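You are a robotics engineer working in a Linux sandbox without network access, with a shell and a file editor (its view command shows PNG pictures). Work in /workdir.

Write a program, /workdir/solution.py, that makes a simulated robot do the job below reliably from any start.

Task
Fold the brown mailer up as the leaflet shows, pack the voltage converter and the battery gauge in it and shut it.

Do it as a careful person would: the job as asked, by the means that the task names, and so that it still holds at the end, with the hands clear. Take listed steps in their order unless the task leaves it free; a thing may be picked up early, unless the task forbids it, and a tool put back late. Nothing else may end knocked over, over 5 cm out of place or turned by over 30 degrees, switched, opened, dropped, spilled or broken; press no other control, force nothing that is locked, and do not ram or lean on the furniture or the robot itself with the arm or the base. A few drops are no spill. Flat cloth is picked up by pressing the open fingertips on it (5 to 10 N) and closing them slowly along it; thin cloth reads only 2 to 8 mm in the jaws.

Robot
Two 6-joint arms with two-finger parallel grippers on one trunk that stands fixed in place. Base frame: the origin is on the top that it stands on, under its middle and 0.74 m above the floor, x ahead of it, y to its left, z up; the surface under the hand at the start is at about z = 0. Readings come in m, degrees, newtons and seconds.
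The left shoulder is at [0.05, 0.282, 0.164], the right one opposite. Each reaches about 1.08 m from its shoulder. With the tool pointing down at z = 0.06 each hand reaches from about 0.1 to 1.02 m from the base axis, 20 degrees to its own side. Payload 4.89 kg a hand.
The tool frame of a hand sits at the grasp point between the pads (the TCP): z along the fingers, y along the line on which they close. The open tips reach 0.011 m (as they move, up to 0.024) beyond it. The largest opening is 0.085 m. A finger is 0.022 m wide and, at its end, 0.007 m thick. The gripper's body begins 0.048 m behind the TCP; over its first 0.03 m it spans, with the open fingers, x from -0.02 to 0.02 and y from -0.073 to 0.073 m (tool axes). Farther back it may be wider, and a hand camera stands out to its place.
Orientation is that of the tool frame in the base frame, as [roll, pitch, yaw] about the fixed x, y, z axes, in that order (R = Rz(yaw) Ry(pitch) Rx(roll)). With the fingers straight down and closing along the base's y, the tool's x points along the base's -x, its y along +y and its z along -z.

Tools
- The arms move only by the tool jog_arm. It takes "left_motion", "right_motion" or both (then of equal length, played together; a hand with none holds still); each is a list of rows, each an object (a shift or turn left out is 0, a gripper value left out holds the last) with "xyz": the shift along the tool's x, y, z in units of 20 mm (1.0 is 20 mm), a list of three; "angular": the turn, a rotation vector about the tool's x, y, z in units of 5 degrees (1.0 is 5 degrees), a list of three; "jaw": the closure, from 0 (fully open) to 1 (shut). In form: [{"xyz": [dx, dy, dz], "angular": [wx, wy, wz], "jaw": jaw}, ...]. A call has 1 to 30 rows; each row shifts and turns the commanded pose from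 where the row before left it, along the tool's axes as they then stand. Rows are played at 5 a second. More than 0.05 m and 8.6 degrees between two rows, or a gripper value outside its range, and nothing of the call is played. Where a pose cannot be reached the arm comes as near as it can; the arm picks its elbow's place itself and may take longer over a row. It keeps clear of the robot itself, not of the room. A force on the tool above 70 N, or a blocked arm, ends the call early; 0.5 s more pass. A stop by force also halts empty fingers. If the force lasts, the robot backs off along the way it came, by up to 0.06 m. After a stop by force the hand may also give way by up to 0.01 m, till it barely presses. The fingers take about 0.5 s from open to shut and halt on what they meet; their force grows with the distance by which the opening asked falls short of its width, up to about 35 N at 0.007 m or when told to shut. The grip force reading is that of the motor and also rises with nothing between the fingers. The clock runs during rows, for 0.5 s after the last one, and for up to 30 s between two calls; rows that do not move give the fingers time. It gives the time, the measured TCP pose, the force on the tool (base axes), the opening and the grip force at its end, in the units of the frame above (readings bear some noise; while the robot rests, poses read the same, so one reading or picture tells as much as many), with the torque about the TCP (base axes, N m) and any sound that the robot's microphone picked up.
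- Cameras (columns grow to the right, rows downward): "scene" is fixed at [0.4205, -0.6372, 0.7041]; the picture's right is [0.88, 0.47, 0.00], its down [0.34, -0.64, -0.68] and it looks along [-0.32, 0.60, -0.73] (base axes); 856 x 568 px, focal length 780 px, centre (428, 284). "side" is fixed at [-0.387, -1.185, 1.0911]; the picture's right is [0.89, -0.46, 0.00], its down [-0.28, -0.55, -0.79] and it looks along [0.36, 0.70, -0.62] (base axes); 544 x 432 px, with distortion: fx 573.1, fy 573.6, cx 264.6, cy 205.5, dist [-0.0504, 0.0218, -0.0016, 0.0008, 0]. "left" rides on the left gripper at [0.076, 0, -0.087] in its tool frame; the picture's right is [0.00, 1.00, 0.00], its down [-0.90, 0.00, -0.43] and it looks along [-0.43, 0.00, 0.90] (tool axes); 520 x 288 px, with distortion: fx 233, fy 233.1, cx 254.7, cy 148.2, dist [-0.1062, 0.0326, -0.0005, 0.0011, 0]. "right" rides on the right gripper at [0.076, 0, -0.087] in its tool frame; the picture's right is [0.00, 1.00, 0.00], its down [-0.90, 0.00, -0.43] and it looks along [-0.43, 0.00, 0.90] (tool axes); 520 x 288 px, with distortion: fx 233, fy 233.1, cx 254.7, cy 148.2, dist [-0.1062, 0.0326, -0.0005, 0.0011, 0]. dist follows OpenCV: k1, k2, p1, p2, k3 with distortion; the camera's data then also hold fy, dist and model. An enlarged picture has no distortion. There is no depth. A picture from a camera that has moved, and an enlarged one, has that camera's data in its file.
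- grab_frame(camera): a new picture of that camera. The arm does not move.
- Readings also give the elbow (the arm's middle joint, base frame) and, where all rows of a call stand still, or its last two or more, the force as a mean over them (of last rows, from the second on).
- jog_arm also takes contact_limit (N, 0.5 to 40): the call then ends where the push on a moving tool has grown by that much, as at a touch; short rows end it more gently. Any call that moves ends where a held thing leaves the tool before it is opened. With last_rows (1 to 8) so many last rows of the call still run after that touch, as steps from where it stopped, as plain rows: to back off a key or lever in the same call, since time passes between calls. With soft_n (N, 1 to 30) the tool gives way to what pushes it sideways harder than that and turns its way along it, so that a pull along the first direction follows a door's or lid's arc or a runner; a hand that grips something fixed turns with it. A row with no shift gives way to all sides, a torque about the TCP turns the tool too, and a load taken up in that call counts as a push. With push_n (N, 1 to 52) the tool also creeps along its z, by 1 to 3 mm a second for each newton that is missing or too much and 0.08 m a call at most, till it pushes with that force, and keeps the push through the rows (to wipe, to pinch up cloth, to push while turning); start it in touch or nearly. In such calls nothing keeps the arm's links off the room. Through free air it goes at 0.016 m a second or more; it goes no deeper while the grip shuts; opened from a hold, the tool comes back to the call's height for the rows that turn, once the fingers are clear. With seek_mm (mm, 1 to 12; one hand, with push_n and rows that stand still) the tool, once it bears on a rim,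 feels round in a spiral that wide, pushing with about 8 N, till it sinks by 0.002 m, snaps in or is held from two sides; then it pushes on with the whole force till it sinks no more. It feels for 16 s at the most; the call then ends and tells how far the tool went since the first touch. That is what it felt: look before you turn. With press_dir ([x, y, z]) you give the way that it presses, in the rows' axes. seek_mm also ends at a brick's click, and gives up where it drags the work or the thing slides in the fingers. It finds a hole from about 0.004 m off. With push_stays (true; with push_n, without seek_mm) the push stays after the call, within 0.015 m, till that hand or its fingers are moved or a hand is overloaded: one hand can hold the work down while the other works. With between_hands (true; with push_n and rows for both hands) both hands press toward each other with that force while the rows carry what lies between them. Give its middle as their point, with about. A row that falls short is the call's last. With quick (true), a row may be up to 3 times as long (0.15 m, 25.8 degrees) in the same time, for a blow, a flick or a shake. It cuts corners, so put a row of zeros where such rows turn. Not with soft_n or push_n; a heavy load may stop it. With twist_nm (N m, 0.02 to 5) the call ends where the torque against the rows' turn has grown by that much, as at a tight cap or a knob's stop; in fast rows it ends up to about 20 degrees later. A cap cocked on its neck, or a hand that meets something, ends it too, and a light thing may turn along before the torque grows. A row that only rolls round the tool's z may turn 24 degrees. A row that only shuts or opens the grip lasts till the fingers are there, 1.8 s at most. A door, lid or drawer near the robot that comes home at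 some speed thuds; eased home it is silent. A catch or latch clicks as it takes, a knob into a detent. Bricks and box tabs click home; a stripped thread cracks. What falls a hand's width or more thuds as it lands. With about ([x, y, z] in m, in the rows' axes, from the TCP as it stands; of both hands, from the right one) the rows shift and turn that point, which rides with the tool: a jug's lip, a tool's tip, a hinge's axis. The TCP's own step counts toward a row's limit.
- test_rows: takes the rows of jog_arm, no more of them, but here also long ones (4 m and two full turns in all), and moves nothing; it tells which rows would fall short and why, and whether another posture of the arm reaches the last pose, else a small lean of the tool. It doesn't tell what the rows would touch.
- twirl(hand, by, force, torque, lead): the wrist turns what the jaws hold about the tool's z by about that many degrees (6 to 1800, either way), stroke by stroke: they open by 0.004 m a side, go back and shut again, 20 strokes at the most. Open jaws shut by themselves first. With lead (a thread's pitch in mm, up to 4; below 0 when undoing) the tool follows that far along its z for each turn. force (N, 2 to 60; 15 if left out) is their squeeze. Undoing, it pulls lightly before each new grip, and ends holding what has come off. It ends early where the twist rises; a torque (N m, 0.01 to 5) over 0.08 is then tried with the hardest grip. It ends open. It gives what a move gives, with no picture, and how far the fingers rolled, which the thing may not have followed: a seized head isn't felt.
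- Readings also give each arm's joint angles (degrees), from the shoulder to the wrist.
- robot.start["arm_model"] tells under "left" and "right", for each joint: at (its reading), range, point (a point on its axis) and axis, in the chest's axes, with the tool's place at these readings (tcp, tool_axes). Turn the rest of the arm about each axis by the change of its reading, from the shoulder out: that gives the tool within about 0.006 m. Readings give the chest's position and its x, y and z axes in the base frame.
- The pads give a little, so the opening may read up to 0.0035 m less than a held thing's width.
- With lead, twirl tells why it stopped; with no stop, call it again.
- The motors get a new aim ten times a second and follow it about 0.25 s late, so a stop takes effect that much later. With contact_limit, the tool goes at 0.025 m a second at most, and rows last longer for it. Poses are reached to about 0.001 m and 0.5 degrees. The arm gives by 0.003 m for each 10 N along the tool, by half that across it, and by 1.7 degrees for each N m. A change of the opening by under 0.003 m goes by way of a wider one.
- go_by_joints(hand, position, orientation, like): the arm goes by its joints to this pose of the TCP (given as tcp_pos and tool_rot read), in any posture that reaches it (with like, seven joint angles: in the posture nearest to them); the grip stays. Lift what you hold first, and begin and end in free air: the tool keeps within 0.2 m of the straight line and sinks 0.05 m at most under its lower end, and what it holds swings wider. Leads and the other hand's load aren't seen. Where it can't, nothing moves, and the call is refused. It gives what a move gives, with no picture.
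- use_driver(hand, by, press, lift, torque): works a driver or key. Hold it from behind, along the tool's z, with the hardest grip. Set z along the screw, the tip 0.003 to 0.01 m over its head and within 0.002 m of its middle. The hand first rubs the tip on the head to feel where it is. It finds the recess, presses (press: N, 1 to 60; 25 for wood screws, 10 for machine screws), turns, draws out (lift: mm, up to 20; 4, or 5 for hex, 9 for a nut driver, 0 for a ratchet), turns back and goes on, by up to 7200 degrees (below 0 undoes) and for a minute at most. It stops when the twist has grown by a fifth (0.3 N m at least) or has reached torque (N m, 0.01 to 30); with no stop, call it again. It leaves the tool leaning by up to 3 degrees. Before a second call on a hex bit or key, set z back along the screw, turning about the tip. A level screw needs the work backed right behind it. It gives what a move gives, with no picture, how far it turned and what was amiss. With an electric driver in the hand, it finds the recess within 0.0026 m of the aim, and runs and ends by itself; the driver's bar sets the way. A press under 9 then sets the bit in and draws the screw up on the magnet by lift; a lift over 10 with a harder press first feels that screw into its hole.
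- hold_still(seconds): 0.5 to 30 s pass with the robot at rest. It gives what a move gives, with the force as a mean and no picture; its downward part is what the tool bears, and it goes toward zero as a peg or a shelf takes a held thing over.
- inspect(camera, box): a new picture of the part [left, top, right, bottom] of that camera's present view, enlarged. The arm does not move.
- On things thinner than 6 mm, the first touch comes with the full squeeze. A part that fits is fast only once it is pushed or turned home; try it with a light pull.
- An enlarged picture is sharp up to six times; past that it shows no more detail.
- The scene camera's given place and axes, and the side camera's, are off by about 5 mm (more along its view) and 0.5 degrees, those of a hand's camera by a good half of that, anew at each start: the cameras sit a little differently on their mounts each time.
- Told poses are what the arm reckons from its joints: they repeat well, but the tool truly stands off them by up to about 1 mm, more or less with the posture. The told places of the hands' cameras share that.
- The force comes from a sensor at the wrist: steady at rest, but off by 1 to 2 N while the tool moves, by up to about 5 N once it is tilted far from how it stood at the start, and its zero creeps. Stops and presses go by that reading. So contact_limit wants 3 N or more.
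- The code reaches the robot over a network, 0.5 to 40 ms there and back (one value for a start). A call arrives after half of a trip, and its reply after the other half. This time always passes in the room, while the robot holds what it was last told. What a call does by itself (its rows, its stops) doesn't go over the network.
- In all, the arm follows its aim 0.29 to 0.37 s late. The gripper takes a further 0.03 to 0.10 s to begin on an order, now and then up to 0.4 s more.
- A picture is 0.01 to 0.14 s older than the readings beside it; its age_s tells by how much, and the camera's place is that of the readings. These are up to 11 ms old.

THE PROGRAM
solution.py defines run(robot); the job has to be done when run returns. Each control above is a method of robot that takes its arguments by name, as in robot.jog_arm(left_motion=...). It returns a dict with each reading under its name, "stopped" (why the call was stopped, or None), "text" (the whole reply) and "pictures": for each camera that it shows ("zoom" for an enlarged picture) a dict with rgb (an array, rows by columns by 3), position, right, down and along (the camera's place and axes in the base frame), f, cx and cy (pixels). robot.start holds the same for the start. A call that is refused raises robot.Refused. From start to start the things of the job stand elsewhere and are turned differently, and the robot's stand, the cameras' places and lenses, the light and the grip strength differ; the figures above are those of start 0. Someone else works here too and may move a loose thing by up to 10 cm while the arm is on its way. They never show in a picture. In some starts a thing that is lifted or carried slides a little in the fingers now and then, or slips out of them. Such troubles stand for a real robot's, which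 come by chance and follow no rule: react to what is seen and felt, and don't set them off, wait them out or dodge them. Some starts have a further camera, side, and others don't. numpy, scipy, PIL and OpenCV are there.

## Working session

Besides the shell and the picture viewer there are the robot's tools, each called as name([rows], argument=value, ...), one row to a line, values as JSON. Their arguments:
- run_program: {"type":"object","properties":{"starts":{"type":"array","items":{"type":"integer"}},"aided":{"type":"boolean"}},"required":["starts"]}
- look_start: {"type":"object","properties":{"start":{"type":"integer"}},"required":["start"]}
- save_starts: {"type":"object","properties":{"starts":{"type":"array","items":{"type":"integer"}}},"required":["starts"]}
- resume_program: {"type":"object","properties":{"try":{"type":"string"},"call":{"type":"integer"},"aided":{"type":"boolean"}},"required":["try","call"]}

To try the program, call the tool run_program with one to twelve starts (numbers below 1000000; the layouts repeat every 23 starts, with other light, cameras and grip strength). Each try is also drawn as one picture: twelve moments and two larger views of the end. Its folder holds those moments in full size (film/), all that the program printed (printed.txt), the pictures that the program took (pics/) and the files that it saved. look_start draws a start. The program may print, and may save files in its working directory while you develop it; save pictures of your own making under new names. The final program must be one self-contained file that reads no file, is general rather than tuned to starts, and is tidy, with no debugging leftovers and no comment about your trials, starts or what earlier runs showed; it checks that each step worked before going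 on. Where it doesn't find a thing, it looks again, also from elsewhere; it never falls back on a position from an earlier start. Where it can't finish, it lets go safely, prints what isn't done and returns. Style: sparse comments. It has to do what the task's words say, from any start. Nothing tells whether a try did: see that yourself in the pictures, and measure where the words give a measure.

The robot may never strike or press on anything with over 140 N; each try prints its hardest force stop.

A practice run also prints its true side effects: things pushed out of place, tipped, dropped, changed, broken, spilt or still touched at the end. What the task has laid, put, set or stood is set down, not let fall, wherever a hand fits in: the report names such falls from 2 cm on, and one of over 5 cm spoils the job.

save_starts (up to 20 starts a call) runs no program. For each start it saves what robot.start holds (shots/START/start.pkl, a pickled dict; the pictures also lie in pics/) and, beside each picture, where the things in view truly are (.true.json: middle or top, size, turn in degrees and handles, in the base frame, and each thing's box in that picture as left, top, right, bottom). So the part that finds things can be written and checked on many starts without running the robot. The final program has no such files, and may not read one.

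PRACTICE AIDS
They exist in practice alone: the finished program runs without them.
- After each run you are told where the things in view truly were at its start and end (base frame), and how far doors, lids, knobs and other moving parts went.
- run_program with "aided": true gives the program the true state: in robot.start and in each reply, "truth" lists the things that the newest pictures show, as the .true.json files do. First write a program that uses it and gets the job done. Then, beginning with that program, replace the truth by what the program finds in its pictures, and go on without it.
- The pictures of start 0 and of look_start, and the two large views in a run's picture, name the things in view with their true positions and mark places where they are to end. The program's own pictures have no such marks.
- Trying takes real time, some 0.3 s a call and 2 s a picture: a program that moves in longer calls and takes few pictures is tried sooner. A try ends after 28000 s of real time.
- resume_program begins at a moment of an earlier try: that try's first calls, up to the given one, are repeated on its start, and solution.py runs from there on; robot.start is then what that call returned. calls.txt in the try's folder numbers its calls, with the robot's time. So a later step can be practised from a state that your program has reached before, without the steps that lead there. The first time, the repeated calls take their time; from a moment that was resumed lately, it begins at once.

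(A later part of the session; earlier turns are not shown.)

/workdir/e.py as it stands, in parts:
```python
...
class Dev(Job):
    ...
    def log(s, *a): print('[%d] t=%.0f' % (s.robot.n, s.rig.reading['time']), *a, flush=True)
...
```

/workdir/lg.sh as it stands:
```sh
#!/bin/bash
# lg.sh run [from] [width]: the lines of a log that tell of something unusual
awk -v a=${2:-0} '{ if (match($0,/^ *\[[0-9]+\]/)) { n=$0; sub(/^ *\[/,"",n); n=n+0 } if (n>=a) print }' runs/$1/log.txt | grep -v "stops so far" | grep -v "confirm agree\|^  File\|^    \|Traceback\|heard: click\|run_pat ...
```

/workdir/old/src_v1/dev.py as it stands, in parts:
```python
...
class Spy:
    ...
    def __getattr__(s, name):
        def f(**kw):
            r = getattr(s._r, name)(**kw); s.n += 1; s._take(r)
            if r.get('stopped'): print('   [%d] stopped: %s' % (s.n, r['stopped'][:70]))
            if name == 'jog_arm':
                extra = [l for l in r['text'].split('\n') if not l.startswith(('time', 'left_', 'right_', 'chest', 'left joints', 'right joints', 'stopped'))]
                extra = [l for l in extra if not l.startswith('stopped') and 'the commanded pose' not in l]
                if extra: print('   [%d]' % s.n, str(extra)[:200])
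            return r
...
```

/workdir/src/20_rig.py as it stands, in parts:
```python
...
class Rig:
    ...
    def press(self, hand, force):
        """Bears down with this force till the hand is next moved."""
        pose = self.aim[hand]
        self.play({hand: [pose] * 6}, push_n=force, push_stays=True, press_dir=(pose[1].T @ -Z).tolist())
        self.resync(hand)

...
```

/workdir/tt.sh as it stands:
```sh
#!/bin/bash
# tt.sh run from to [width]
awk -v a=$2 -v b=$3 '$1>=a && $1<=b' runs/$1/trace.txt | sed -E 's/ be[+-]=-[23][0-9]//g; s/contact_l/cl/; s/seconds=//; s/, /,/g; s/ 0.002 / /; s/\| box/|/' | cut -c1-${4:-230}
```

```bash
cd /workdir; sed -i 's/ | grep -v "confirm agree/ | grep -v "stops so far" | grep -v "confirm agree/' lg.sh; sed -i "s/and 'the commanded pose' not in l\]/and 'the commanded pose' not in l and 'stops so far' not in l]/" src/dev.py; for s in 5 20 6 13; do echo "== $s"; ./lg.sh 049_start$s 0 170; done
```

```text
== 5
[26] survey err 0.1 -1.0 -0.5 agree 0.28 leaf [ -0.078 -0.092 178. ] [-0.298 0.402] things [[0.165, 0.086], [0.213, 0.266]]
[29] thing ([-0.8, -1.8], 0, 56, 34) close ([-2.5, 1.1], 2, 59, 35)
clearing the work place: the fingers did not close on the thing
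[68] stock [[0.213, 0.265], [0.21, 0.049]] [] true [[0.213, 0.263, 0.012], [0.211, 0.05, 0.009]]
[71] thing ([-0.8, -0.8], 0, 57, 34) close ([-1.7, 1.4], 0, 57, 35)
[91] plan left 0 room 20 [28, 0, 2]
[143] plan left -1 room 18 [5, 49]
[188] seen err 0.5 0.6 0.4 moved -0 -1 1 agree 0.29 | true | est back=15
[188] plan left -1 room 10 [10, 0]
[217] seen err -0.0 -0.4 -0.3 moved 1 2 -1 agree 0.34 | true front=74 be+=-28 be-=-28 | est front=83 be+=-33 be-=-33
[217] plan left -1 room 16 [4, 2, 0, 0, 6]
[235] seen err -1.3 -0.3 -0.5 moved -1 1 -0 agree 0.28 | true back=80 be+=-28 | est back=89 be+=-33
 [237] ['the right forearm leant on something, up to 25 N']
 [238] ['the right forearm leant on something, up to 7 N']
 [239] ['the right forearm leant on something, up to 7 N']
 [254] stop: row 14 (left hand): the force on the tool changed by as much as 
[267] seen err 0.5 -0.3 -0.2 moved -0 -1 -1 agree 0.33 | true back=88 flap=-21 be+=-28 t-=82 i-=97 | est flap=0 be+=-33 t-=90 i-=90
[282] seen err -0.1 -1.1 -0.1 moved 2 -0 -0 agree 0.31 | true be+=-28 t-=82 i-=98 | est be+=-33 t-=90 i-=90
[282] plan left 1 room 18 [0, 3, 0, 0, 0]
[300] seen err -0.1 -1.0 -0.5 moved -1 0 -0 agree 0.26 | true be+=92 t-=82 i-=98 | est front=93 fe+=96 t-=90 i-=90
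 [319] stop: row 14 (left hand): the force on the tool changed by as much as 
[332] seen err 0.1 -0.5 -0.4 moved 0 -0 -0 agree 0.37 | true front=89 t+=85 i+=94 t-=82 i-=98 | est t+=90 i+=90 t-=90 i-=90
[332] plan left 0 room 9 [4]
[335] thing ([0.1, 2.2], 0, 73, 45) close ([-5.8, 3.3], -1, 77, 43)
[347] plan left 0 room 7 [1]
[349] thing ([-1.0, 1.0], 0, 57, 34) close ([-1.3, -3.2], 2, 57, 36)
[361] plan left 1 room 19 [0, 0]
[384] seen err -0.5 -0.7 -0.4 moved 1 0 -0 agree 0.38 | true t+=84 i+=95 w+=90 t-=82 i-=98 | est t+=90 i+=90 t-=90 i-=90
[384] plan right -1 room 20 [6, 1]
[409] seen err 0.5 -0.7 0.1 moved -1 -1 1 agree 0.38 | true t+=84 i+=95 t-=81 i-=98 w-=88 | est t+=90 i+=90 t-=90 i-=90
[409] plan right -1 room 20 [6, 1]
[431] seen err -0.5 -1.1 0.0 moved -0 -0 0 agree 0.38 | true t+=84 i+=95 t-=81 i-=98 | est t+=90 i+=90 t-=90 i-=90
[431] plan left 1 room 13 [4, 2]
[458] seen err -0.4 -0.4 0.2 moved -0 -0 0 agree 0.39 | true flap=23 t+=84 i+=95 t-=81 i-=98 | est t+=90 i+=90 t-=90 i-=90
[474] seen err -0.5 -1.2 -0.1 moved -1 -2 0 agree 0.39 | true t+=84 i+=95 t-=81 i-=98 | est t+=90 i+=90 t-=90 i-=90
[474] plan left 1 room 11 [4, 2]
[500] seen err -0.4 1.2 -0.3 moved -0 -0 -0 agree 0.38 | true flap=56 t+=84 i+=95 t-=81 i-=98 | est flap=44 t+=90 i+=90 t-=90 i-=90
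[500] plan left 1 room 9 [0, 2]
 [514] stop: row 6 (left hand): the force on the tool changed by as much as w
[528] seen err -2.0 2.2 -0.2 moved -2 4 1 agree 0.41 | true front=83 back=91 t+=84 i+=95 t-=81 i-=98 | est back=84 lid=84 t+=90 i+=90 t-=90 i-=90
[528] DONE front=83 back=91 lid=91 flap=88 o+=90 t+=84 i+=95 fe+=89 be+=90 w+=89 o-=90 t-=81 i-=98 fe-=89 be-=90 w-=95
== 20
[22] survey err -0.1 -0.3 0.3 agree 0.27 leaf [ -0.102 -0.044 190. ] [-0.35 0.35] things [[0.284, 0.222], [0.185, 0.355]]
[22] plan right 0 room 20 [21, 0, 6]
[56] plan left 1 room 18 [2, 56]
[96] plan right -1 room 17 [3, 20]
[123] seen err -0.1 -0.4 -0.6 moved -0 4 -2 agree 0.31 | true front=72 | est front=85
[139] plan left 1 room 15 [0, 3, 0, 0, 0]
[156] seen err -0.0 -0.3 0.5 moved 0 0 0 agree 0.29 | true back=84 | est front=93 be+=93
 [174] stop: row 14 (left hand): the force on the tool changed by as much as 
[187] seen err -0.3 -0.8 0.2 moved -0 -0 0 agree 0.32 | true front=89 t+=83 i+=96 | est t+=90 i+=90
[201] seen err -0.1 0.0 0.1 moved -1 -1 0 agree 0.35 | true t+=83 i+=96 | est t+=90 i+=90
[201] plan left -1 room 13 [4, 0, 0, 0, 6]
[218] seen err 0.4 -0.2 0.2 moved 0 1 0 agree 0.39 | true t+=83 i+=96 | est t+=90 i+=90
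 [220] ['the right forearm leant on something, up to 32 N', 'hardest press of base, trunk or arm so far: 32 N']
 [221] ['hardest press of base, trunk or arm so far: 32 N']
 [222] ['hardest press of base, trunk or arm so far: 32 N']
 [223] ['hardest press of base, trunk or arm so far: 32 N']
 [224] ['hardest press of base, trunk or arm so far: 32 N']
 [225] ['hardest press of base, trunk or arm so far: 32 N']
 [226] ['hardest press of base, trunk or arm so far: 32 N']
 [227] ['hardest press of base, trunk or arm so far: 32 N']
 [228] ['hardest press of base, trunk or arm so far: 32 N']
 [230] ['hardest press of base, trunk or arm so far: 32 N']
 [231] ['hardest press of base, trunk or arm so far: 32 N']
 [232] ['hardest press of base, trunk or arm so far: 32 N']
 [233] ['hardest press of base, trunk or arm so far: 32 N']
 [234] ['hardest press of base, trunk or arm so far: 32 N']
 [235] stop: row 14 (left hand): the force on the tool changed by as much as 
 [235] ['hardest press of base, trunk or arm so far: 32 N']
 [236] ['hardest press of base, trunk or arm so far: 32 N']
 [237] ['hardest press of base, trunk or arm so far: 32 N']
 [238] ['hardest press of base, trunk or arm so far: 32 N']
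 [239] ['hardest press of base, trunk or arm so far: 32 N']
 [240] ['hardest press of base, trunk or arm so far: 32 N']
 [241] ['hardest press of base, trunk or arm so far: 32 N']
 [242] ['hardest press of base, trunk or arm so far: 32 N']
 [244] ['hardest press of base, trunk or arm so far: 32 N']
 [245] ['hardest press of base, trunk or arm so far: 32 N']
 [246] ['hardest press of base, trunk or arm so far: 32 N']
 [248] ['hardest press of base, trunk or arm so far: 32 N']
 [249] ['hardest press of base, trunk or arm so far: 32 N']
[249] seen err 0.9 0.6 0.5 moved 0 -0 0 agree 0.36 | true t+=83 i+=97 t-=81 i-=98 | est t+=90 i+=90 t-=90 i-=90
[249] plan right 0 room 8 [8]
 [250] ['hardest press of base, trunk or arm so far: 32 N']
 [251] ['hardest press of base, trunk or arm so far: 32 N']
[252] thing ([0.6, -0.2], 0, 68, 40) close ([-4.4, 0.8], 0, 68, 40)
 [253] ['hardest press of base, trunk or arm so far: 32 N']
 [254] ['hardest press of base, trunk or arm so far: 32 N']
 [255] ['hardest press of base, trunk or arm so far: 32 N']
 [256] ['hardest press of base, trunk or arm so far: 32 N']
 [257] ['hardest press of base, trunk or arm so far: 32 N']
 [258] ['hardest press of base, trunk or arm so far: 32 N']
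 [259] ['hardest press of base, trunk or arm so far: 32 N']
 [260] ['hardest press of base, trunk or arm so far: 32 N']
 [261] ['hardest press of base, trunk or arm so far: 32 N']
 [262] ['hardest press of base, trunk or arm so far: 32 N']
 [263] ['hardest press of base, trunk or arm so far: 32 N']
 [264] ['hardest press of base, trunk or arm so far: 32 N']
[264] plan right 0 room 5 [1]
 [265] ['right hand out of reach, approached as far as the arm can: row 30 (row 30: the arm would meet the other arm; short by 0.017 m and 4.0 degrees)', 'hardest press o
 [266] ['right hand out of reach, approached as far as the arm can: row 1 (row 1: the arm would meet the other arm; short by 0.03 m and 6.0 degrees)', 'hardest press of b
 [267] ['right hand out of reach, approached as far as the arm can: row 1 (row 1: the arm would meet the other arm; short by 0.026 m and 6.0 degrees)', 'hardest press of 
[268] thing ([-2.6, -3.5], 0, 61, 33) close None
packing: the thing is not where it was
 [269] ['hardest press of base, trunk or arm so far: 32 N']
 [270] ['hardest press of base, trunk or arm so far: 32 N']
 [271] ['hardest press of base, trunk or arm so far: 32 N']
 [272] ['hardest press of base, trunk or arm so far: 32 N']
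 [274] ['hardest press of base, trunk or arm so far: 32 N']
 [275] ['hardest press of base, trunk or arm so far: 32 N']
 [276] ['hardest press of base, trunk or arm so far: 32 N']
 [278] ['hardest press of base, trunk or arm so far: 32 N']
 [279] ['hardest press of base, trunk or arm so far: 32 N']
[279] seen err 0.3 0.6 -0.2 moved -1 1 -1 agree 0.35 | true t+=83 i+=97 t-=81 i-=98 | est front=85 t+=90 i+=90 t-=90 i-=90
 [280] ['hardest press of base, trunk or arm so far: 32 N']
 [282] ['hardest press of base, trunk or arm so far: 32 N']
 [284] ['hardest press of base, trunk or arm so far: 32 N']
 [286] ['hardest press of base, trunk or arm so far: 32 N']
 [287] ['hardest press of base, trunk or arm so far: 32 N']
 [289] ['hardest press of base, trunk or arm so far: 32 N']
 [291] ['hardest press of base, trunk or arm so far: 32 N']
 [293] ['hardest press of base, trunk or arm so far: 32 N']
 [294] ['hardest press of base, trunk or arm so far: 32 N']
 [295] ['hardest press of base, trunk or arm so far: 32 N']
 [296] ['hardest press of base, trunk or arm so far: 32 N']
 [298] ['hardest press of base, trunk or arm so far: 32 N']
 [299] ['hardest press of base, trunk or arm so far: 32 N']
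 [300] ['hardest press of base, trunk or arm so far: 32 N']
 [301] ['hardest press of base, trunk or arm so far: 32 N']
 [303] ['hardest press of base, trunk or arm so far: 32 N']
[303] stock [[0.185, 0.355]] [np.float64(0.027651564575336525)] true [[0.227, -0.11, 0.011], [0.188, 0.358, 0.009]]
[303] plan right 0 room 4 [1]
 [304] ['right hand out of reach, approached as far as the arm can: row 30 (row 30: the arm would meet the other arm; short by 0.025 m and 5.0 degrees)', 'hardest press o
 [305] ['right hand out of reach, approached as far as the arm can: row 1 (row 1: the arm would meet the other arm; short by 0.028 m and 6.0 degrees)', 'hardest press of 
 [306] ['right hand out of reach, approached as far as the arm can: row 1 (row 1: the arm would meet the other arm; short by 0.027 m and 6.0 degrees)', 'hardest press of 
[307] thing ([-2.5, -3.1], -1, 62, 32) close None
 [308] ['right hand out of reach, approached as far as the arm can: row 1 (row 1: the arm would meet the other arm; short by 0.034 m and 6.0 degrees)', 'hardest press of 
 [309] ['hardest press of base, trunk or arm so far: 32 N']
 [310] ['hardest press of base, trunk or arm so far: 32 N']
 [311] ['hardest press of base, trunk or arm so far: 32 N']
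packing: the fingers did not close on the thing
 [312] ['hardest press of base, trunk or arm so far: 32 N']
 [313] ['hardest press of base, trunk or arm so far: 32 N']
 [314] ['hardest press of base, trunk or arm so far: 32 N']
 [315] ['hardest press of base, trunk or arm so far: 32 N']
 [316] ['hardest press of base, trunk or arm so far: 32 N']
 [318] ['hardest press of base, trunk or arm so far: 32 N']
 [319] ['hardest press of base, trunk or arm so far: 32 N']
 [320] ['hardest press of base, trunk or arm so far: 32 N']
 [322] ['hardest press of base, trunk or arm so far: 32 N']
[322] seen err 0.4 0.6 -0.2 moved 0 1 -0 agree 0.36 | true front=89 t+=83 i+=97 t-=81 i-=98 | est front=85 t+=90 i+=90 t-=90 i-=90
 [323] ['hardest press of base, trunk or arm so far: 32 N']
 [325] ['hardest press of base, trunk or arm so far: 32 N']
 [327] ['hardest press of base, trunk or arm so far: 32 N']
 [329] ['hardest press of base, trunk or arm so far: 32 N']
 [330] ['hardest press of base, trunk or arm so far: 32 N']
 [331] ['hardest press of base, trunk or arm so far: 32 N']
 [332] ['hardest press of base, trunk or arm so far: 32 N']
 [334] ['hardest press of base, trunk or arm so far: 32 N']
 [336] ['hardest press of base, trunk or arm so far: 32 N']
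 [338] ['hardest press of base, trunk or arm so far: 32 N']
 [339] ['hardest press of base, trunk or arm so far: 32 N']
 [340] ['hardest press of base, trunk or arm so far: 32 N']
 [342] ['hardest press of base, trunk or arm so far: 32 N']
 [343] ['hardest press of base, trunk or arm so far: 32 N']
 [344] ['hardest press of base, trunk or arm so far: 32 N']
 [346] ['hardest press of base, trunk or arm so far: 32 N']
[346] stock [[0.185, 0.355]] [np.float64(0.027472170110609127)] true [[0.227, -0.11, 0.011], [0.188, 0.358, 0.009]]
[346] plan right 0 room 4 [1]
 [347] ['right hand out of reach, approached as far as the arm can: row 30 (row 30: the arm would meet the other arm; short by 0.026 m and 6.0 degrees)', 'hardest press o
 [348] ['right hand out of reach, approached as far as the arm can: row 1 (row 1: the arm would meet the other arm; short by 0.03 m and 6.0 degrees)', 'hardest press of b
 [349] ['right hand out of reach, approached as far as the arm can: row 1 (row 1: the arm would meet the other arm; short by 0.028 m and 6.0 degrees)', 'hardest press of 
[350] thing ([-2.6, -3.0], 0, 61, 32) close None
 [351] ['right hand out of reach, approached as far as the arm can: row 1 (row 1: the arm would meet the other arm; short by 0.034 m and 6.0 degrees)', 'hardest press of 
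 [352] ['hardest press of base, trunk or arm so far: 32 N']
 [353] ['hardest press of base, trunk or arm so far: 32 N']
 [354] ['hardest press of base, trunk or arm so far: 32 N']
packing: the fingers did not close on the thing
 [355] ['hardest press of base, trunk or arm so far: 32 N']
 [356] ['hardest press of base, trunk or arm so far: 32 N']
 [357] ['hardest press of base, trunk or arm so far: 32 N']
 [358] ['hardest press of base, trunk or arm so far: 32 N']
 [359] ['hardest press of base, trunk or arm so far: 32 N']
 [361] ['hardest press of base, trunk or arm so far: 32 N']
 [362] ['hardest press of base, trunk or arm so far: 32 N']
 [363] ['hardest press of base, trunk or arm so far: 32 N']
 [365] ['hardest press of base, trunk or arm so far: 32 N']
 [366] ['hardest press of base, trunk or arm so far: 32 N']
[366] seen err 0.8 0.8 -0.2 moved 0 1 -0 agree 0.36 | true front=89 t+=83 i+=97 t-=81 i-=98 | est front=85 t+=90 i+=90 t-=90 i-=90
 [367] ['hardest press of base, trunk or arm so far: 32 N']
 [369] ['hardest press of base, trunk or arm so far: 32 N']
 [370] ['hardest press of base, trunk or arm so far: 32 N']
 [372] ['hardest press of base, trunk or arm so far: 32 N']
 [374] ['hardest press of base, trunk or arm so far: 32 N']
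 [375] ['hardest press of base, trunk or arm so far: 32 N']
 [376] ['hardest press of base, trunk or arm so far: 32 N']
 [378] ['hardest press of base, trunk or arm so far: 32 N']
 [380] ['hardest press of base, trunk or arm so far: 32 N']
 [382] ['hardest press of base, trunk or arm so far: 32 N']
 [383] ['hardest press of base, trunk or arm so far: 32 N']
 [384] ['hardest press of base, trunk or arm so far: 32 N']
 [385] ['hardest press of base, trunk or arm so far: 32 N']
 [387] ['hardest press of base, trunk or arm so far: 32 N']
 [388] ['hardest press of base, trunk or arm so far: 32 N']
 [389] ['hardest press of base, trunk or arm so far: 32 N']
 [390] ['hardest press of base, trunk or arm so far: 32 N']
 [392] ['hardest press of base, trunk or arm so far: 32 N']
 [393] ['hardest press of base, trunk or arm so far: 32 N']
[393] stock [[0.185, 0.355]] [np.float64(0.02705812287268867)] true [[0.227, -0.11, 0.011], [0.188, 0.358, 0.009]]
[393] plan right 0 room 5 [1]
 [394] ['right hand out of reach, approached as far as the arm can: row 30 (row 30: the arm would meet the other arm; short by 0.03 m and 6.0 degrees)', 'hardest press of
 [395] ['right hand out of reach, approached as far as the arm can: row 1 (row 1: the arm would meet the other arm; short by 0.03 m and 6.0 degrees)', 'hardest press of b
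 [396] ['right hand out of reach, approached as far as the arm can: row 1 (row 1: the arm would meet the other arm; short by 0.029 m and 6.0 degrees)', 'hardest press of 
[397] thing ([-2.7, -2.8], 1, 61, 32) close None
 [398] ['right hand out of reach, approached as far as the arm can: row 1 (row 1: the arm would meet the other arm; short by 0.035 m and 6.0 degrees)', 'hardest press of 
 [399] ['hardest press of base, trunk or arm so far: 32 N']
 [400] ['hardest press of base, trunk or arm so far: 32 N']
 [401] ['hardest press of base, trunk or arm so far: 32 N']
packing: the fingers did not close on the thing
 [402] ['hardest press of base, trunk or arm so far: 32 N']
 [403] ['hardest press of base, trunk or arm so far: 32 N']
 [404] ['hardest press of base, trunk or arm so far: 32 N']
 [405] ['hardest press of base, trunk or arm so far: 32 N']
 [406] ['hardest press of base, trunk or arm so far: 32 N']
 [408] ['hardest press of base, trunk or arm so far: 32 N']
 [409] ['hardest press of base, trunk or arm so far: 32 N']
 [410] ['hardest press of base, trunk or arm so far: 32 N']
 [411] ['hardest press of base, trunk or arm so far: 32 N']
 [413] ['hardest press of base, trunk or arm so far: 32 N']
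 [414] ['hardest press of base, trunk or arm so far: 32 N']
[414] seen err 0.7 0.7 -0.2 moved 1 1 -0 agree 0.36 | true front=89 t+=83 i+=97 t-=81 i-=98 | est front=84 t+=90 i+=90 t-=90 i-=90
 [415] ['hardest press of base, trunk or arm so far: 32 N']
 [416] ['hardest press of base, trunk or arm so far: 32 N']
 [418] ['hardest press of base, trunk or arm so far: 32 N']
 [420] ['hardest press of base, trunk or arm so far: 32 N']
 [422] ['hardest press of base, trunk or arm so far: 32 N']
 [423] ['hardest press of base, trunk or arm so far: 32 N']
 [424] ['hardest press of base, trunk or arm so far: 32 N']
 [426] ['hardest press of base, trunk or arm so far: 32 N']
 [428] ['hardest press of base, trunk or arm so far: 32 N']
 [430] ['hardest press of base, trunk or arm so far: 32 N']
 [431] ['hardest press of base, trunk or arm so far: 32 N']
 [432] ['hardest press of base, trunk or arm so far: 32 N']
 [433] ['hardest press of base, trunk or arm so far: 32 N']
 [435] ['hardest press of base, trunk or arm so far: 32 N']
 [436] ['hardest press of base, trunk or arm so far: 32 N']
 [437] ['hardest press of base, trunk or arm so far: 32 N']
 [439] ['hardest press of base, trunk or arm so far: 32 N']
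 [440] ['hardest press of base, trunk or arm so far: 32 N']
[440] stock [[0.185, 0.355]] [np.float64(0.026949375518527455)] true [[0.227, -0.11, 0.011], [0.188, 0.358, 0.009]]
[440] plan right 0 room 4 [1]
 [441] ['right hand out of reach, approached as far as the arm can: row 30 (row 30: the arm would meet the other arm; short by 0.03 m and 6.0 degrees)', 'hardest press of
 [442] ['right hand out of reach, approached as far as the arm can: row 1 (row 1: the arm would meet the other arm; short by 0.03 m and 6.0 degrees)', 'hardest press of b
 [443] ['right hand out of reach, approached as far as the arm can: row 1 (row 1: the arm would meet the other arm; short by 0.03 m and 6.0 degrees)', 'hardest press of b
[444] thing ([-2.6, -3.0], 0, 61, 32) close None
 [445] ['right hand out of reach, approached as far as the arm can: row 1 (row 1: the arm would meet the other arm; short by 0.036 m and 6.0 degrees)', 'hardest press of 
 [446] ['hardest press of base, trunk or arm so far: 32 N']
 [447] ['hardest press of base, trunk or arm so far: 32 N']
 [448] ['hardest press of base, trunk or arm so far: 32 N']
packing: the fingers did not close on the thing
 [449] ['hardest press of base, trunk or arm so far: 32 N']
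 [450] ['hardest press of base, trunk or arm so far: 32 N']
 [451] ['hardest press of base, trunk or arm so far: 32 N']
 [452] ['hardest press of base, trunk or arm so far: 32 N']
 [453] ['hardest press of base, trunk or arm so far: 32 N']
 [455] ['hardest press of base, trunk or arm so far: 32 N']
 [456] ['hardest press of base, trunk or arm so far: 32 N']
 [458] ['hardest press of base, trunk or arm so far: 32 N']
 [459] ['hardest press of base, trunk or arm so far: 32 N']
[459] seen err 1.0 0.8 -0.2 moved 1 1 -0 agree 0.35 | true front=89 t+=83 i+=97 t-=81 i-=98 | est front=85 t+=90 i+=90 t-=90 i-=90
[459] FAIL packing did not work front=89 back=87 o+=90 t+=83 i+=97 fe+=89 be+=89 o-=90 t-=81 i-=98 fe-=89 be-=89
== 6
[26] survey err 0.2 0.0 0.1 agree 0.22 leaf [ 0.394 -0.072 352. ] [-0.05 0.626] things [[0.226, -0.222], [0.23, -0.133]]
[29] thing ([4.2, 1.3], -4, 60, 38) close ([4.5, 4.6], -5, 59, 43)
[40] plan left 0 room 7 [24, 0, 10]
 [49] stop: row 8 (left hand): the force on the tool passed its limit at 70 
folding the front wall: the finger lost the front wall's edge
 [75] stop: row 14 (left hand): the held thing left the tool; the commanded 
 [77] stop: row 3 (left hand): the held thing left the tool; the commanded p
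[86] seen err -32.7 -37.2 89.1 BAD moved 16 35 88 agree 0.06 | true | est 
 [94] stop: row 3 (left hand): the held thing left the tool; the commanded p
 [110] stop: row 3 (left hand): the held thing left the tool; the commanded p
 [127] stop: row 3 (left hand): the held thing left the tool; the commanded p
[136] seen err -33.0 -34.0 88.9 BAD moved 4 17 73 agree 0.07 | true | est 
 [143] stop: row 3 (left hand): the held thing left the tool; the commanded p
folding the front wall: the hands find no room to work
[158] plan left 0 room 10 [20, 0, 2]
[210] plan right 1 room 16 [2, 76]
[238] seen err 0.4 0.9 0.1 moved -1 1 0 agree 0.24 | true | est back=12
[254] seen err 0.9 0.4 -0.1 moved 0 -1 0 agree 0.25 | true | est back=13
[254] plan right 1 room 13 [9, 24]
[302] seen err 0.1 -1.1 -0.1 moved -2 -0 0 agree 0.22 | true back=88 be+=-29 be-=-29 | est be+=-33
[302] plan right -1 room 11 [0, 1, 0, 0, 0]
[318] seen err 0.1 -2.5 -0.9 moved 1 0 -0 agree 0.33 | true back=81 be+=-29 | est be+=-33
 [337] stop: row 14 (right hand): the force on the tool changed by as much as
[351] seen err 0.4 -2.7 -0.5 moved 0 -3 -1 agree 0.31 | true be+=-29 t-=80 i-=99 | est be+=-33 t-=90 i-=90
[369] seen err 0.9 -0.1 -0.0 moved 0 1 0 agree 0.26 | true be+=-29 t-=80 i-=99 | est be+=-33 t-=90 i-=90
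[369] plan right 1 room 17 [0, 0, 0, 2, 0]
[385] seen err 0.7 -1.0 -0.4 moved 0 -0 -0 agree 0.33 | true be+=91 t-=80 i-=99 | est fe+=94 t-=90 i-=90
 [404] stop: row 14 (right hand): the force on the tool changed by as much as
[418] seen err -0.2 -0.8 -0.3 moved 1 -1 -0 agree 0.32 | true front=89 t+=81 i+=98 t-=80 i-=99 | est t+=90 i+=90 t-=90 i-=90
[418] plan left 0 room 8 [1]
[421] thing ([0.9, -2.2], -2, 74, 44) close None
packing: the thing is not where it was
[430] seen err -0.2 -1.3 -0.3 moved -0 -1 -0 agree 0.31 | true front=89 t+=81 i+=98 t-=80 i-=99 | est t+=90 i+=90 t-=90 i-=90
[453] stock [[0.226, -0.222], [0.28, -0.338]] [] true [[0.225, -0.22, 0.012], [0.281, -0.34, 0.009]]
[453] plan left 0 room 8 [1]
[456] thing ([1.2, -2.5], -2, 74, 44) close None
[474] seen err -0.2 -0.9 -0.3 moved -0 -1 -0 agree 0.32 | true front=89 t+=81 i+=98 t-=80 i-=99 | est t+=90 i+=90 t-=90 i-=90
[474] plan left 0 room 7 [2]
[478] thing ([-1.0, 2.0], 0, 57, 33) close None
packing: the thing is not where it was
[489] seen err -0.1 -0.6 -0.3 moved -0 -1 -0 agree 0.32 | true front=89 t+=81 i+=98 t-=80 i-=99 | est t+=90 i+=90 t-=90 i-=90
packing: the converter or the gauge is not in sight
[522] seen err -0.1 -1.0 -0.4 moved -0 -1 -0 agree 0.32 | true front=89 t+=81 i+=98 t-=80 i-=99 | est t+=90 i+=90 t-=90 i-=90
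packing: the converter or the gauge is not in sight
[554] seen err -0.2 -0.8 -0.3 moved -0 -1 -0 agree 0.32 | true front=89 t+=81 i+=98 t-=80 i-=99 | est t+=90 i+=90 t-=90 i-=90
packing: the converter or the gauge is not in sight
[585] seen err -0.2 -0.8 -0.3 moved -0 -1 -0 agree 0.32 | true front=89 t+=81 i+=98 t-=80 i-=99 | est t+=90 i+=90 t-=90 i-=90
[585] FAIL packing did not work front=89 back=83 o+=90 t+=81 i+=98 fe+=89 be+=89 o-=90 t-=80 i-=99 fe-=89 be-=89
== 13
[26] survey err 0.2 -0.7 -0.0 agree 0.30 leaf [ -0.142 -0.056 168. ] [-0.35 0.302] things [[0.011, 0.203], [0.229, 0.103]]
[28] thing ([-3.0, -1.0], -5, 59, 31) close ([-3.9, 1.1], 0, 63, 31)
 [45] stop: row 3 (right hand): the held thing left the tool; the commanded 
[54] plan left 0 room 14 [20, 0, 2]
[91] seen err 0.2 0.4 -0.1 moved -1 -2 0 agree 0.33 | true | est front=88
[107] plan left 1 room 20 [4, 63]
 [114] ['right hand out of reach, approached as far as the arm can: row 20 (row 20: the arm would meet the other arm; short by 0.012 m and 2.0 degrees)']
 [115] ['right hand out of reach, approached as far as the arm can: row 5 (row 5: the arm would meet the other arm; short by 0.008 m and 8.0 degrees)']
 [116] ['right hand out of reach, approached as far as the arm can: row 1 (row 1: the arm would meet the other arm; short by 0.036 m and 6.0 degrees)']
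 [117] ['right hand out of reach, approached as far as the arm can: row 1 (row 1: the arm would meet the other arm; short by 0.04 m and 6.0 degrees)']
creasing the back wall: nothing under the hand that should hold the mailer down
 [120] ['left hand out of reach, approached as far as the arm can: row 1 (row 1: the arm would meet the other arm; short by 0.018 m and 0.0 degrees)']
 [121] ['right hand out of reach, approached as far as the arm can: row 1 (row 1: the arm would meet the other arm; short by 0.016 m and 0.0 degrees)']
[135] plan left 1 room 20 [4, 58]
[166] seen err -0.3 1.3 -0.0 moved 1 -1 0 agree 0.36 | true | est floor=-22 front=70
[166] plan left 1 room 20 [4, 28]
[193] seen err -0.1 0.0 -0.0 moved 0 6 1 agree 0.30 | true front=76 be+=-26 be-=-26 | est be+=-33 be-=-33
[210] seen err 0.3 -1.2 -0.2 moved -1 1 -0 agree 0.31 | true | est front=81
[210] plan left 1 room 17 [0, 0, 0, 0, 0]
[228] seen err 0.1 -0.2 0.1 moved 1 1 -0 agree 0.33 | true back=80 | est front=93
rolling the ends: the wall's tab did not click home
[282] seen err -0.7 -0.9 -0.0 moved 0 1 -1 agree 0.28 | true front=80 back=84 o+=52 t+=35 i+=72 | est front=100 o+=90 t+=90 i+=90
[300] plan left -1 room 7 [4, 0, 0, 0, 2]
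[318] seen err -0.1 0.3 -0.4 moved 0 -1 -0 agree 0.42 | true | est 
 [320] ['the right forearm leant on something, up to 41 N', 'hardest press of base, trunk or arm so far: 40 N']
 [321] ['the right forearm leant on something, up to 6 N', 'hardest press of base, trunk or arm so far: 40 N']
 [322] ['the right forearm leant on something, up to 6 N', 'hardest press of base, trunk or arm so far: 40 N']
 [323] ['hardest press of base, trunk or arm so far: 40 N']
 [324] ['hardest press of base, trunk or arm so far: 40 N']
 [325] ['hardest press of base, trunk or arm so far: 40 N']
 [326] ['hardest press of base, trunk or arm so far: 40 N']
 [327] ['hardest press of base, trunk or arm so far: 40 N']
 [328] ['hardest press of base, trunk or arm so far: 40 N']
 [329] ['hardest press of base, trunk or arm so far: 40 N']
 [331] ['hardest press of base, trunk or arm so far: 40 N']
 [332] ['hardest press of base, trunk or arm so far: 40 N']
 [333] ['hardest press of base, trunk or arm so far: 40 N']
 [334] ['hardest press of base, trunk or arm so far: 40 N']
 [335] ['hardest press of base, trunk or arm so far: 40 N']
 [336] stop: row 14 (left hand): the force on the tool changed by as much as 
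 [336] ['hardest press of base, trunk or arm so far: 40 N']
 [337] ['hardest press of base, trunk or arm so far: 40 N']
 [338] ['hardest press of base, trunk or arm so far: 40 N']
 [339] ['hardest press of base, trunk or arm so far: 40 N']
 [340] ['hardest press of base, trunk or arm so far: 40 N']
 [341] ['hardest press of base, trunk or arm so far: 40 N']
 [342] ['hardest press of base, trunk or arm so far: 40 N']
 [343] ['hardest press of base, trunk or arm so far: 40 N']
 [344] ['hardest press of base, trunk or arm so far: 40 N']
 [346] ['hardest press of base, trunk or arm so far: 40 N']
 [347] ['hardest press of base, trunk or arm so far: 40 N']
 [348] ['hardest press of base, trunk or arm so far: 40 N']
 [350] ['hardest press of base, trunk or arm so far: 40 N']
[350] seen err 1.0 0.5 -0.2 moved -0 0 -0 agree 0.36 | true back=87 flap=-20 t-=86 i-=93 | est flap=0
rolling the ends: the hands find no room to work
 [351] ['hardest press of base, trunk or arm so far: 40 N']
 [352] ['hardest press of base, trunk or arm so far: 40 N']
 [354] ['hardest press of base, trunk or arm so far: 40 N']
 [355] ['hardest press of base, trunk or arm so far: 40 N']
 [356] ['hardest press of base, trunk or arm so far: 40 N']
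 [358] ['hardest press of base, trunk or arm so far: 40 N']
 [359] ['hardest press of base, trunk or arm so far: 40 N']
rolling the ends: the hands find no room to work
 [360] ['hardest press of base, trunk or arm so far: 40 N']
 [361] ['hardest press of base, trunk or arm so far: 40 N']
 [363] ['hardest press of base, trunk or arm so far: 40 N']
 [364] ['hardest press of base, trunk or arm so far: 40 N']
 [365] ['hardest press of base, trunk or arm so far: 40 N']
 [366] ['hardest press of base, trunk or arm so far: 40 N']
 [368] ['hardest press of base, trunk or arm so far: 40 N']
rolling the ends: the hands find no room to work
 [369] ['hardest press of base, trunk or arm so far: 40 N']
 [370] ['hardest press of base, trunk or arm so far: 40 N']
 [372] ['hardest press of base, trunk or arm so far: 40 N']
 [373] ['hardest press of base, trunk or arm so far: 40 N']
 [374] ['hardest press of base, trunk or arm so far: 40 N']
 [376] ['hardest press of base, trunk or arm so far: 40 N']
 [377] ['hardest press of base, trunk or arm so far: 40 N']
rolling the ends: the hands find no room to work
 [378] ['hardest press of base, trunk or arm so far: 40 N']
 [380] ['hardest press of base, trunk or arm so far: 40 N']
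 [381] ['hardest press of base, trunk or arm so far: 40 N']
 [382] ['hardest press of base, trunk or arm so far: 40 N']
 [384] ['hardest press of base, trunk or arm so far: 40 N']
[384] FAIL rolling the ends did not work front=89 back=87 flap=-20 o+=51 t+=34 i+=72 fe+=88 be+=88 o-=90 t-=86 i-=93 fe-=89 be-=89
```

```bash
cd /workdir; cat > lg.sh <<'EOF'
#!/bin/bash
# lg.sh run [from] [width]: the lines of a log that tell of something unusual
python3 - "$@" <<'PY'
import sys,re
run=sys.argv[1]; a=int(sys.argv[2]) if len(sys.argv)>2 else 0; w=int(sys.argv[3]) if len(sys.argv)>3 else 130; b=int(sys.argv[4]) if len(sys.argv)>4 else 10**6
n=0; last=None; out=[]
for l in open('runs/%s/log.txt'%run):
    l=l.rstrip(); m=re.match(r' *\[(\d+)\]',l)
    if m: n=int(m[1])
    if n<a or n>b: continue
    l=re.sub(r",? ?'hardest press[^']*'",'',l); l=re.sub(r' t=\d+','',l); l=re.sub(r' +',' ',l); l=re.sub(r' cpu \d+','',l).strip()
    l=re.sub(r'(t[+-]=(8\d|90|79) i[+-]=(9\d|100))|be[+-]=-[23]\d','',l); l=re.sub(r' +',' ',l)
    l=l.replace('out of reach, approached as far as the arm can','OOR').replace('the force on the tool ','F ')
    if re.search(r'stops so far|confirm agree|^File|Traceback|heard: click|run_path|\] \[\]$|^\^|^raise |changed by as much|held thing left',l): continue
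    if re.match(r'\[\d+\] [a-z]*ing[a-z ]*$',l): continue
    m=re.match(r'\[\d+\] seen err (\S+) (\S+) (\S+) moved (\S+) (\S+) (\S+) agree (\S+) \| true(.*)\| est(.*)',l)
    if m and max(abs(float(x)) for x in m.groups()[:3])<2 and max(abs(float(x)) for x in m.groups()[3:6])<8 and float(m[7])>.2 and not m[9].strip(): continue
    if l.startswith('[') and ' slide ' in l: l=l[:l.index(']')+1]+' slide'
    k=re.sub(r'[-\d.]+','',l)
    if k==last and not 'plan' in l: continue
    last=k; out.append(l[:w])
s=''
for l in out:
    l=re.sub(r'^(\[\d+\]) plan (.)\w+ (\S+) room (\S+) \[(.*)\]',lambda m:'%s P %s%s r%s %s'%(m[1],m[2],m[3],m[4],m[5].replace(' ','')),l)
    s+=(' ; ' if (' P ' in l or l.endswith('slide')) and s else '\n')+l
print(s.strip())
PY
EOF
./lg.sh 049_start3; ./tt.sh 049_start13 228 246 260
```

```text
[26] survey err 0.3 -1.5 -0.0 agree 0.29 leaf [ -0.102 -0.028 182. ] [-0.35 0.35] things [[0.272, 0.182], [0.223, 0.337]]
[28] thing ([2.5, -0.2], 2, 68, 41) close None
clearing the work place: the thing is not where it was
[60] stock [[0.271, 0.181], [0.224, 0.338]] [] true [[0.269, 0.182, 0.011], [0.224, 0.34, 0.009]]
[62] thing ([2.4, -0.5], 2, 68, 42) close None ; [80] P r0 r20 20,0,2
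[115] seen err 0.2 -2.1 0.2 moved 1 -3 -0 agree 0.30 | true | est ; [115] slide ; [130] P l1 r20 2,63 ; [161] slide
[178] seen err 1.6 0.2 0.1 moved 2 0 -0 agree 0.33 | true front=80 | est back=12 ; [178] P l1 r20 8,20 ; [207] slide ; [222] P r1 r18 4,0,0,0,6
[239] seen err 1.0 -0.8 -0.2 moved 1 -1 -0 agree 0.40 | true back=80 | est fe+=94
rolling the ends: the wall's tab did not click home
[296] seen err 0.6 0.1 -0.3 moved 1 -1 -0 agree 0.31 | true front=80 o+=52 t+=36 i+=72 be+=87 | est o+=90  ; [296] slide ; [311] P l-1 r7 4,0,0,0,2
rolling the ends: the wall's tab did not click home
[382] seen err 0.8 1.6 0.2 moved -1 1 0 agree 0.32 | true front=80 back=82 be+=87 o-=52 t-=38 i-=71 | est o-=90 
rolling the ends: the hands find no room to work
for step in job.steps(): job.do(*step)
~~~~~~^^^^^^^
Job.do(s, name, logged, done, scans)
~~~~~~^^^^^^^^^^^^^^^^^^^^^^^^^^^^^^
[414] FAIL rolling the ends did not work front=80 back=82 o+=51 t+=35 i+=71 fe+=88 be+=87 o-=52 t-=38 i-=71 fe-=88 be-=87
229 687 j L=12  | l [250.0,-11.1,34.3] o0.0 F[-2.1,0.4,1.3] | r [-41.6,-51.9,49.0] o2.7 F[0.9,0.6,-0.3] | 0.253 -0.203 102.0 0 fe+=88 be+=88 front=89 back=80
230 689 j R=5  | l [253.1,-10.8,34.4] o0.0 F[-2.4,0.8,1.4] | r [-48.9,-52.3,60.0] o3.2 F[4.4,0.9,8.0] | 0.254 -0.206 0.024 102.0 10 fe+=88 be+=88 front=93 back=80 o-=3 t-=5
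231 690 j L=3  | l [218.0,-9.1,42.0] o0.0 F[5.5,1.4,2.4] | r [-48.5,-51.5,58.9] o3.2 F[-2.5,1.3,5.6] | 0.255 -0.208 0.023 102.0 10 fe+=88 o+=2 be+=88 front=93 back=80 o-=3 t-=5
232 692 j R=7  | l [211.3,-10.5,41.9] o0.0 F[1.0,1.1,1.9] | r [-41.3,-51.8,49.6] o2.7 F[-2.3,0.6,1.9] | 0.253 -0.203 102.0 1 i+=10 fe+=88 t+=11 o+=14 be+=88 front=89 back=80
233 699 j L=30  | l [115.7,-11.3,130.4] o0.0 F[0.8,0.0,0.2] | r [-42.0,-51.7,49.1] o2.7 F[0.0,0.7,1.9] | 0.253 -0.202 102.0 0 i+=6 fe+=88 t+=6 o+=80 be+=88 front=89 back=80
234 704 j L=24  | l [84.3,-12.0,56.9] o10.4 F[1.6,-1.1,-4.6] | r [-42.0,-52.5,49.3] o2.7 F[0.1,1.5,2.9] | 0.252 -0.202 0.005 102.0 3 i+=116 fe+=90 t+=61 o+=90 be+=90 front=92 back=81
235 706 j L=3  | l [84.6,-11.9,56.9] o9.2 F[3.0,-1.1,-3.8] | r [-42.3,-52.6,49.2] o2.7 F[-0.7,1.3,2.2] | 0.252 -0.202 0.004 102.0 3 i+=119 fe+=90 t+=61 o+=90 be+=90 front=92 back=81
236 707 j L=2  | l [84.7,-11.0,56.4] o9.2 F[2.9,-0.1,2.8] | r [-42.0,-51.6,49.0] o2.7 F[-0.8,1.5,1.3] | 0.253 -0.202 0.004 102.0 2 i+=119 fe+=90 t+=61 o+=90 be+=90 front=92 back=81
237 708 j L=2  | l [84.6,-11.0,56.2] o9.2 F[4.4,1.3,8.8] | r [-42.2,-51.7,49.0] o2.7 F[-1.0,1.4,0.8] | 0.253 -0.202 0.004 102.0 2 i+=119 fe+=90 t+=61 o+=90 be+=90 front=92 back=81
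238 709 j L=2  | l [85.3,-10.8,55.2] o9.2 F[5.7,2.8,15.6] | r [-41.3,-51.9,49.1] o3.2 F[-1.4,1.2,0.7] | 0.253 -0.203 0.003 102.0 1 i+=119 fe+=90 t+=61 o+=90 be+=90 front=91 back=81
239 710 j L=2  | l [85.1,-10.4,54.2] o9.2 F[6.6,4.9,19.6] | r [-41.3,-52.0,49.2] o3.2 F[-2.2,0.8,1.0] | 0.253 -0.203 102.0 0 i+=119 fe+=90 t+=61 o+=90 be+=90 front=90 back=81
240 711 j L=2  | l [85.1,-10.6,54.1] o9.2 F[8.5,5.8,27.2] | r [-41.4,-52.1,49.2] o3.2 F[-2.9,0.5,0.9] | 0.253 -0.203 102.0 0 i+=119 fe+=90 t+=61 o+=90 be+=90 front=90 back=81
241 712 j L=2  | l [84.9,-10.7,53.1] o9.2 F[9.9,5.4,32.6] | r [-41.7,-52.3,49.0] o3.2 F[-3.4,0.6,0.8] | 0.253 -0.203 102.0 0 i+=118 fe+=90 t+=62 o+=90 be+=90 front=90 back=81
242 713 j L=2  | l [84.6,-11.1,50.8] o9.2 F[10.8,2.6,33.6] | r [-41.8,-52.3,49.0] o2.7 F[-3.6,0.3,0.9] | 0.253 -0.203 102.0 0 i+=117 fe+=90 t+=63 o+=90 be+=90 front=90 back=81
243 714 j L=2  | l [84.8,-11.4,47.6] o9.2 F[8.6,3.2,34.0] | r [-41.8,-52.3,49.2] o2.7 F[-3.3,-0.4,1.5] | 0.253 -0.203 102.0 0 i+=116 fe+=90 t+=64 o+=90 be+=90 front=90 back=81
244 716 j L=5  | l [84.8,-11.1,47.6] o9.2 F[0.7,-0.1,1.0] | r [-42.1,-51.7,48.9] o2.7 F[-0.7,0.8,1.6] | 0.253 -0.202 102.0 0 i+=115 fe+=90 t+=65 o+=90 be+=90 front=89 back=81
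245 717 j L=2  | l [84.7,-11.2,47.9] o30.4 F[-0.3,-0.0,1.7] | r [-42.0,-51.7,48.9] o2.7 F[0.5,0.9,1.9] | 0.253 -0.202 102.0 0 i+=108 fe+=89 t+=56 o+=89 be+=89 front=89 back=81
246 719 j L=5  | l [83.7,-11.3,54.7] o10.0 F[2.7,0.2,-8.0] | r [-43.4,-52.8,50.6] o2.7 F[-1.7,0.7,7.1] | 0.252 -0.201 0.005 102.0 2 i+=121 fe+=90 t+=57 o+=90 be+=90 front=90 back=81
```

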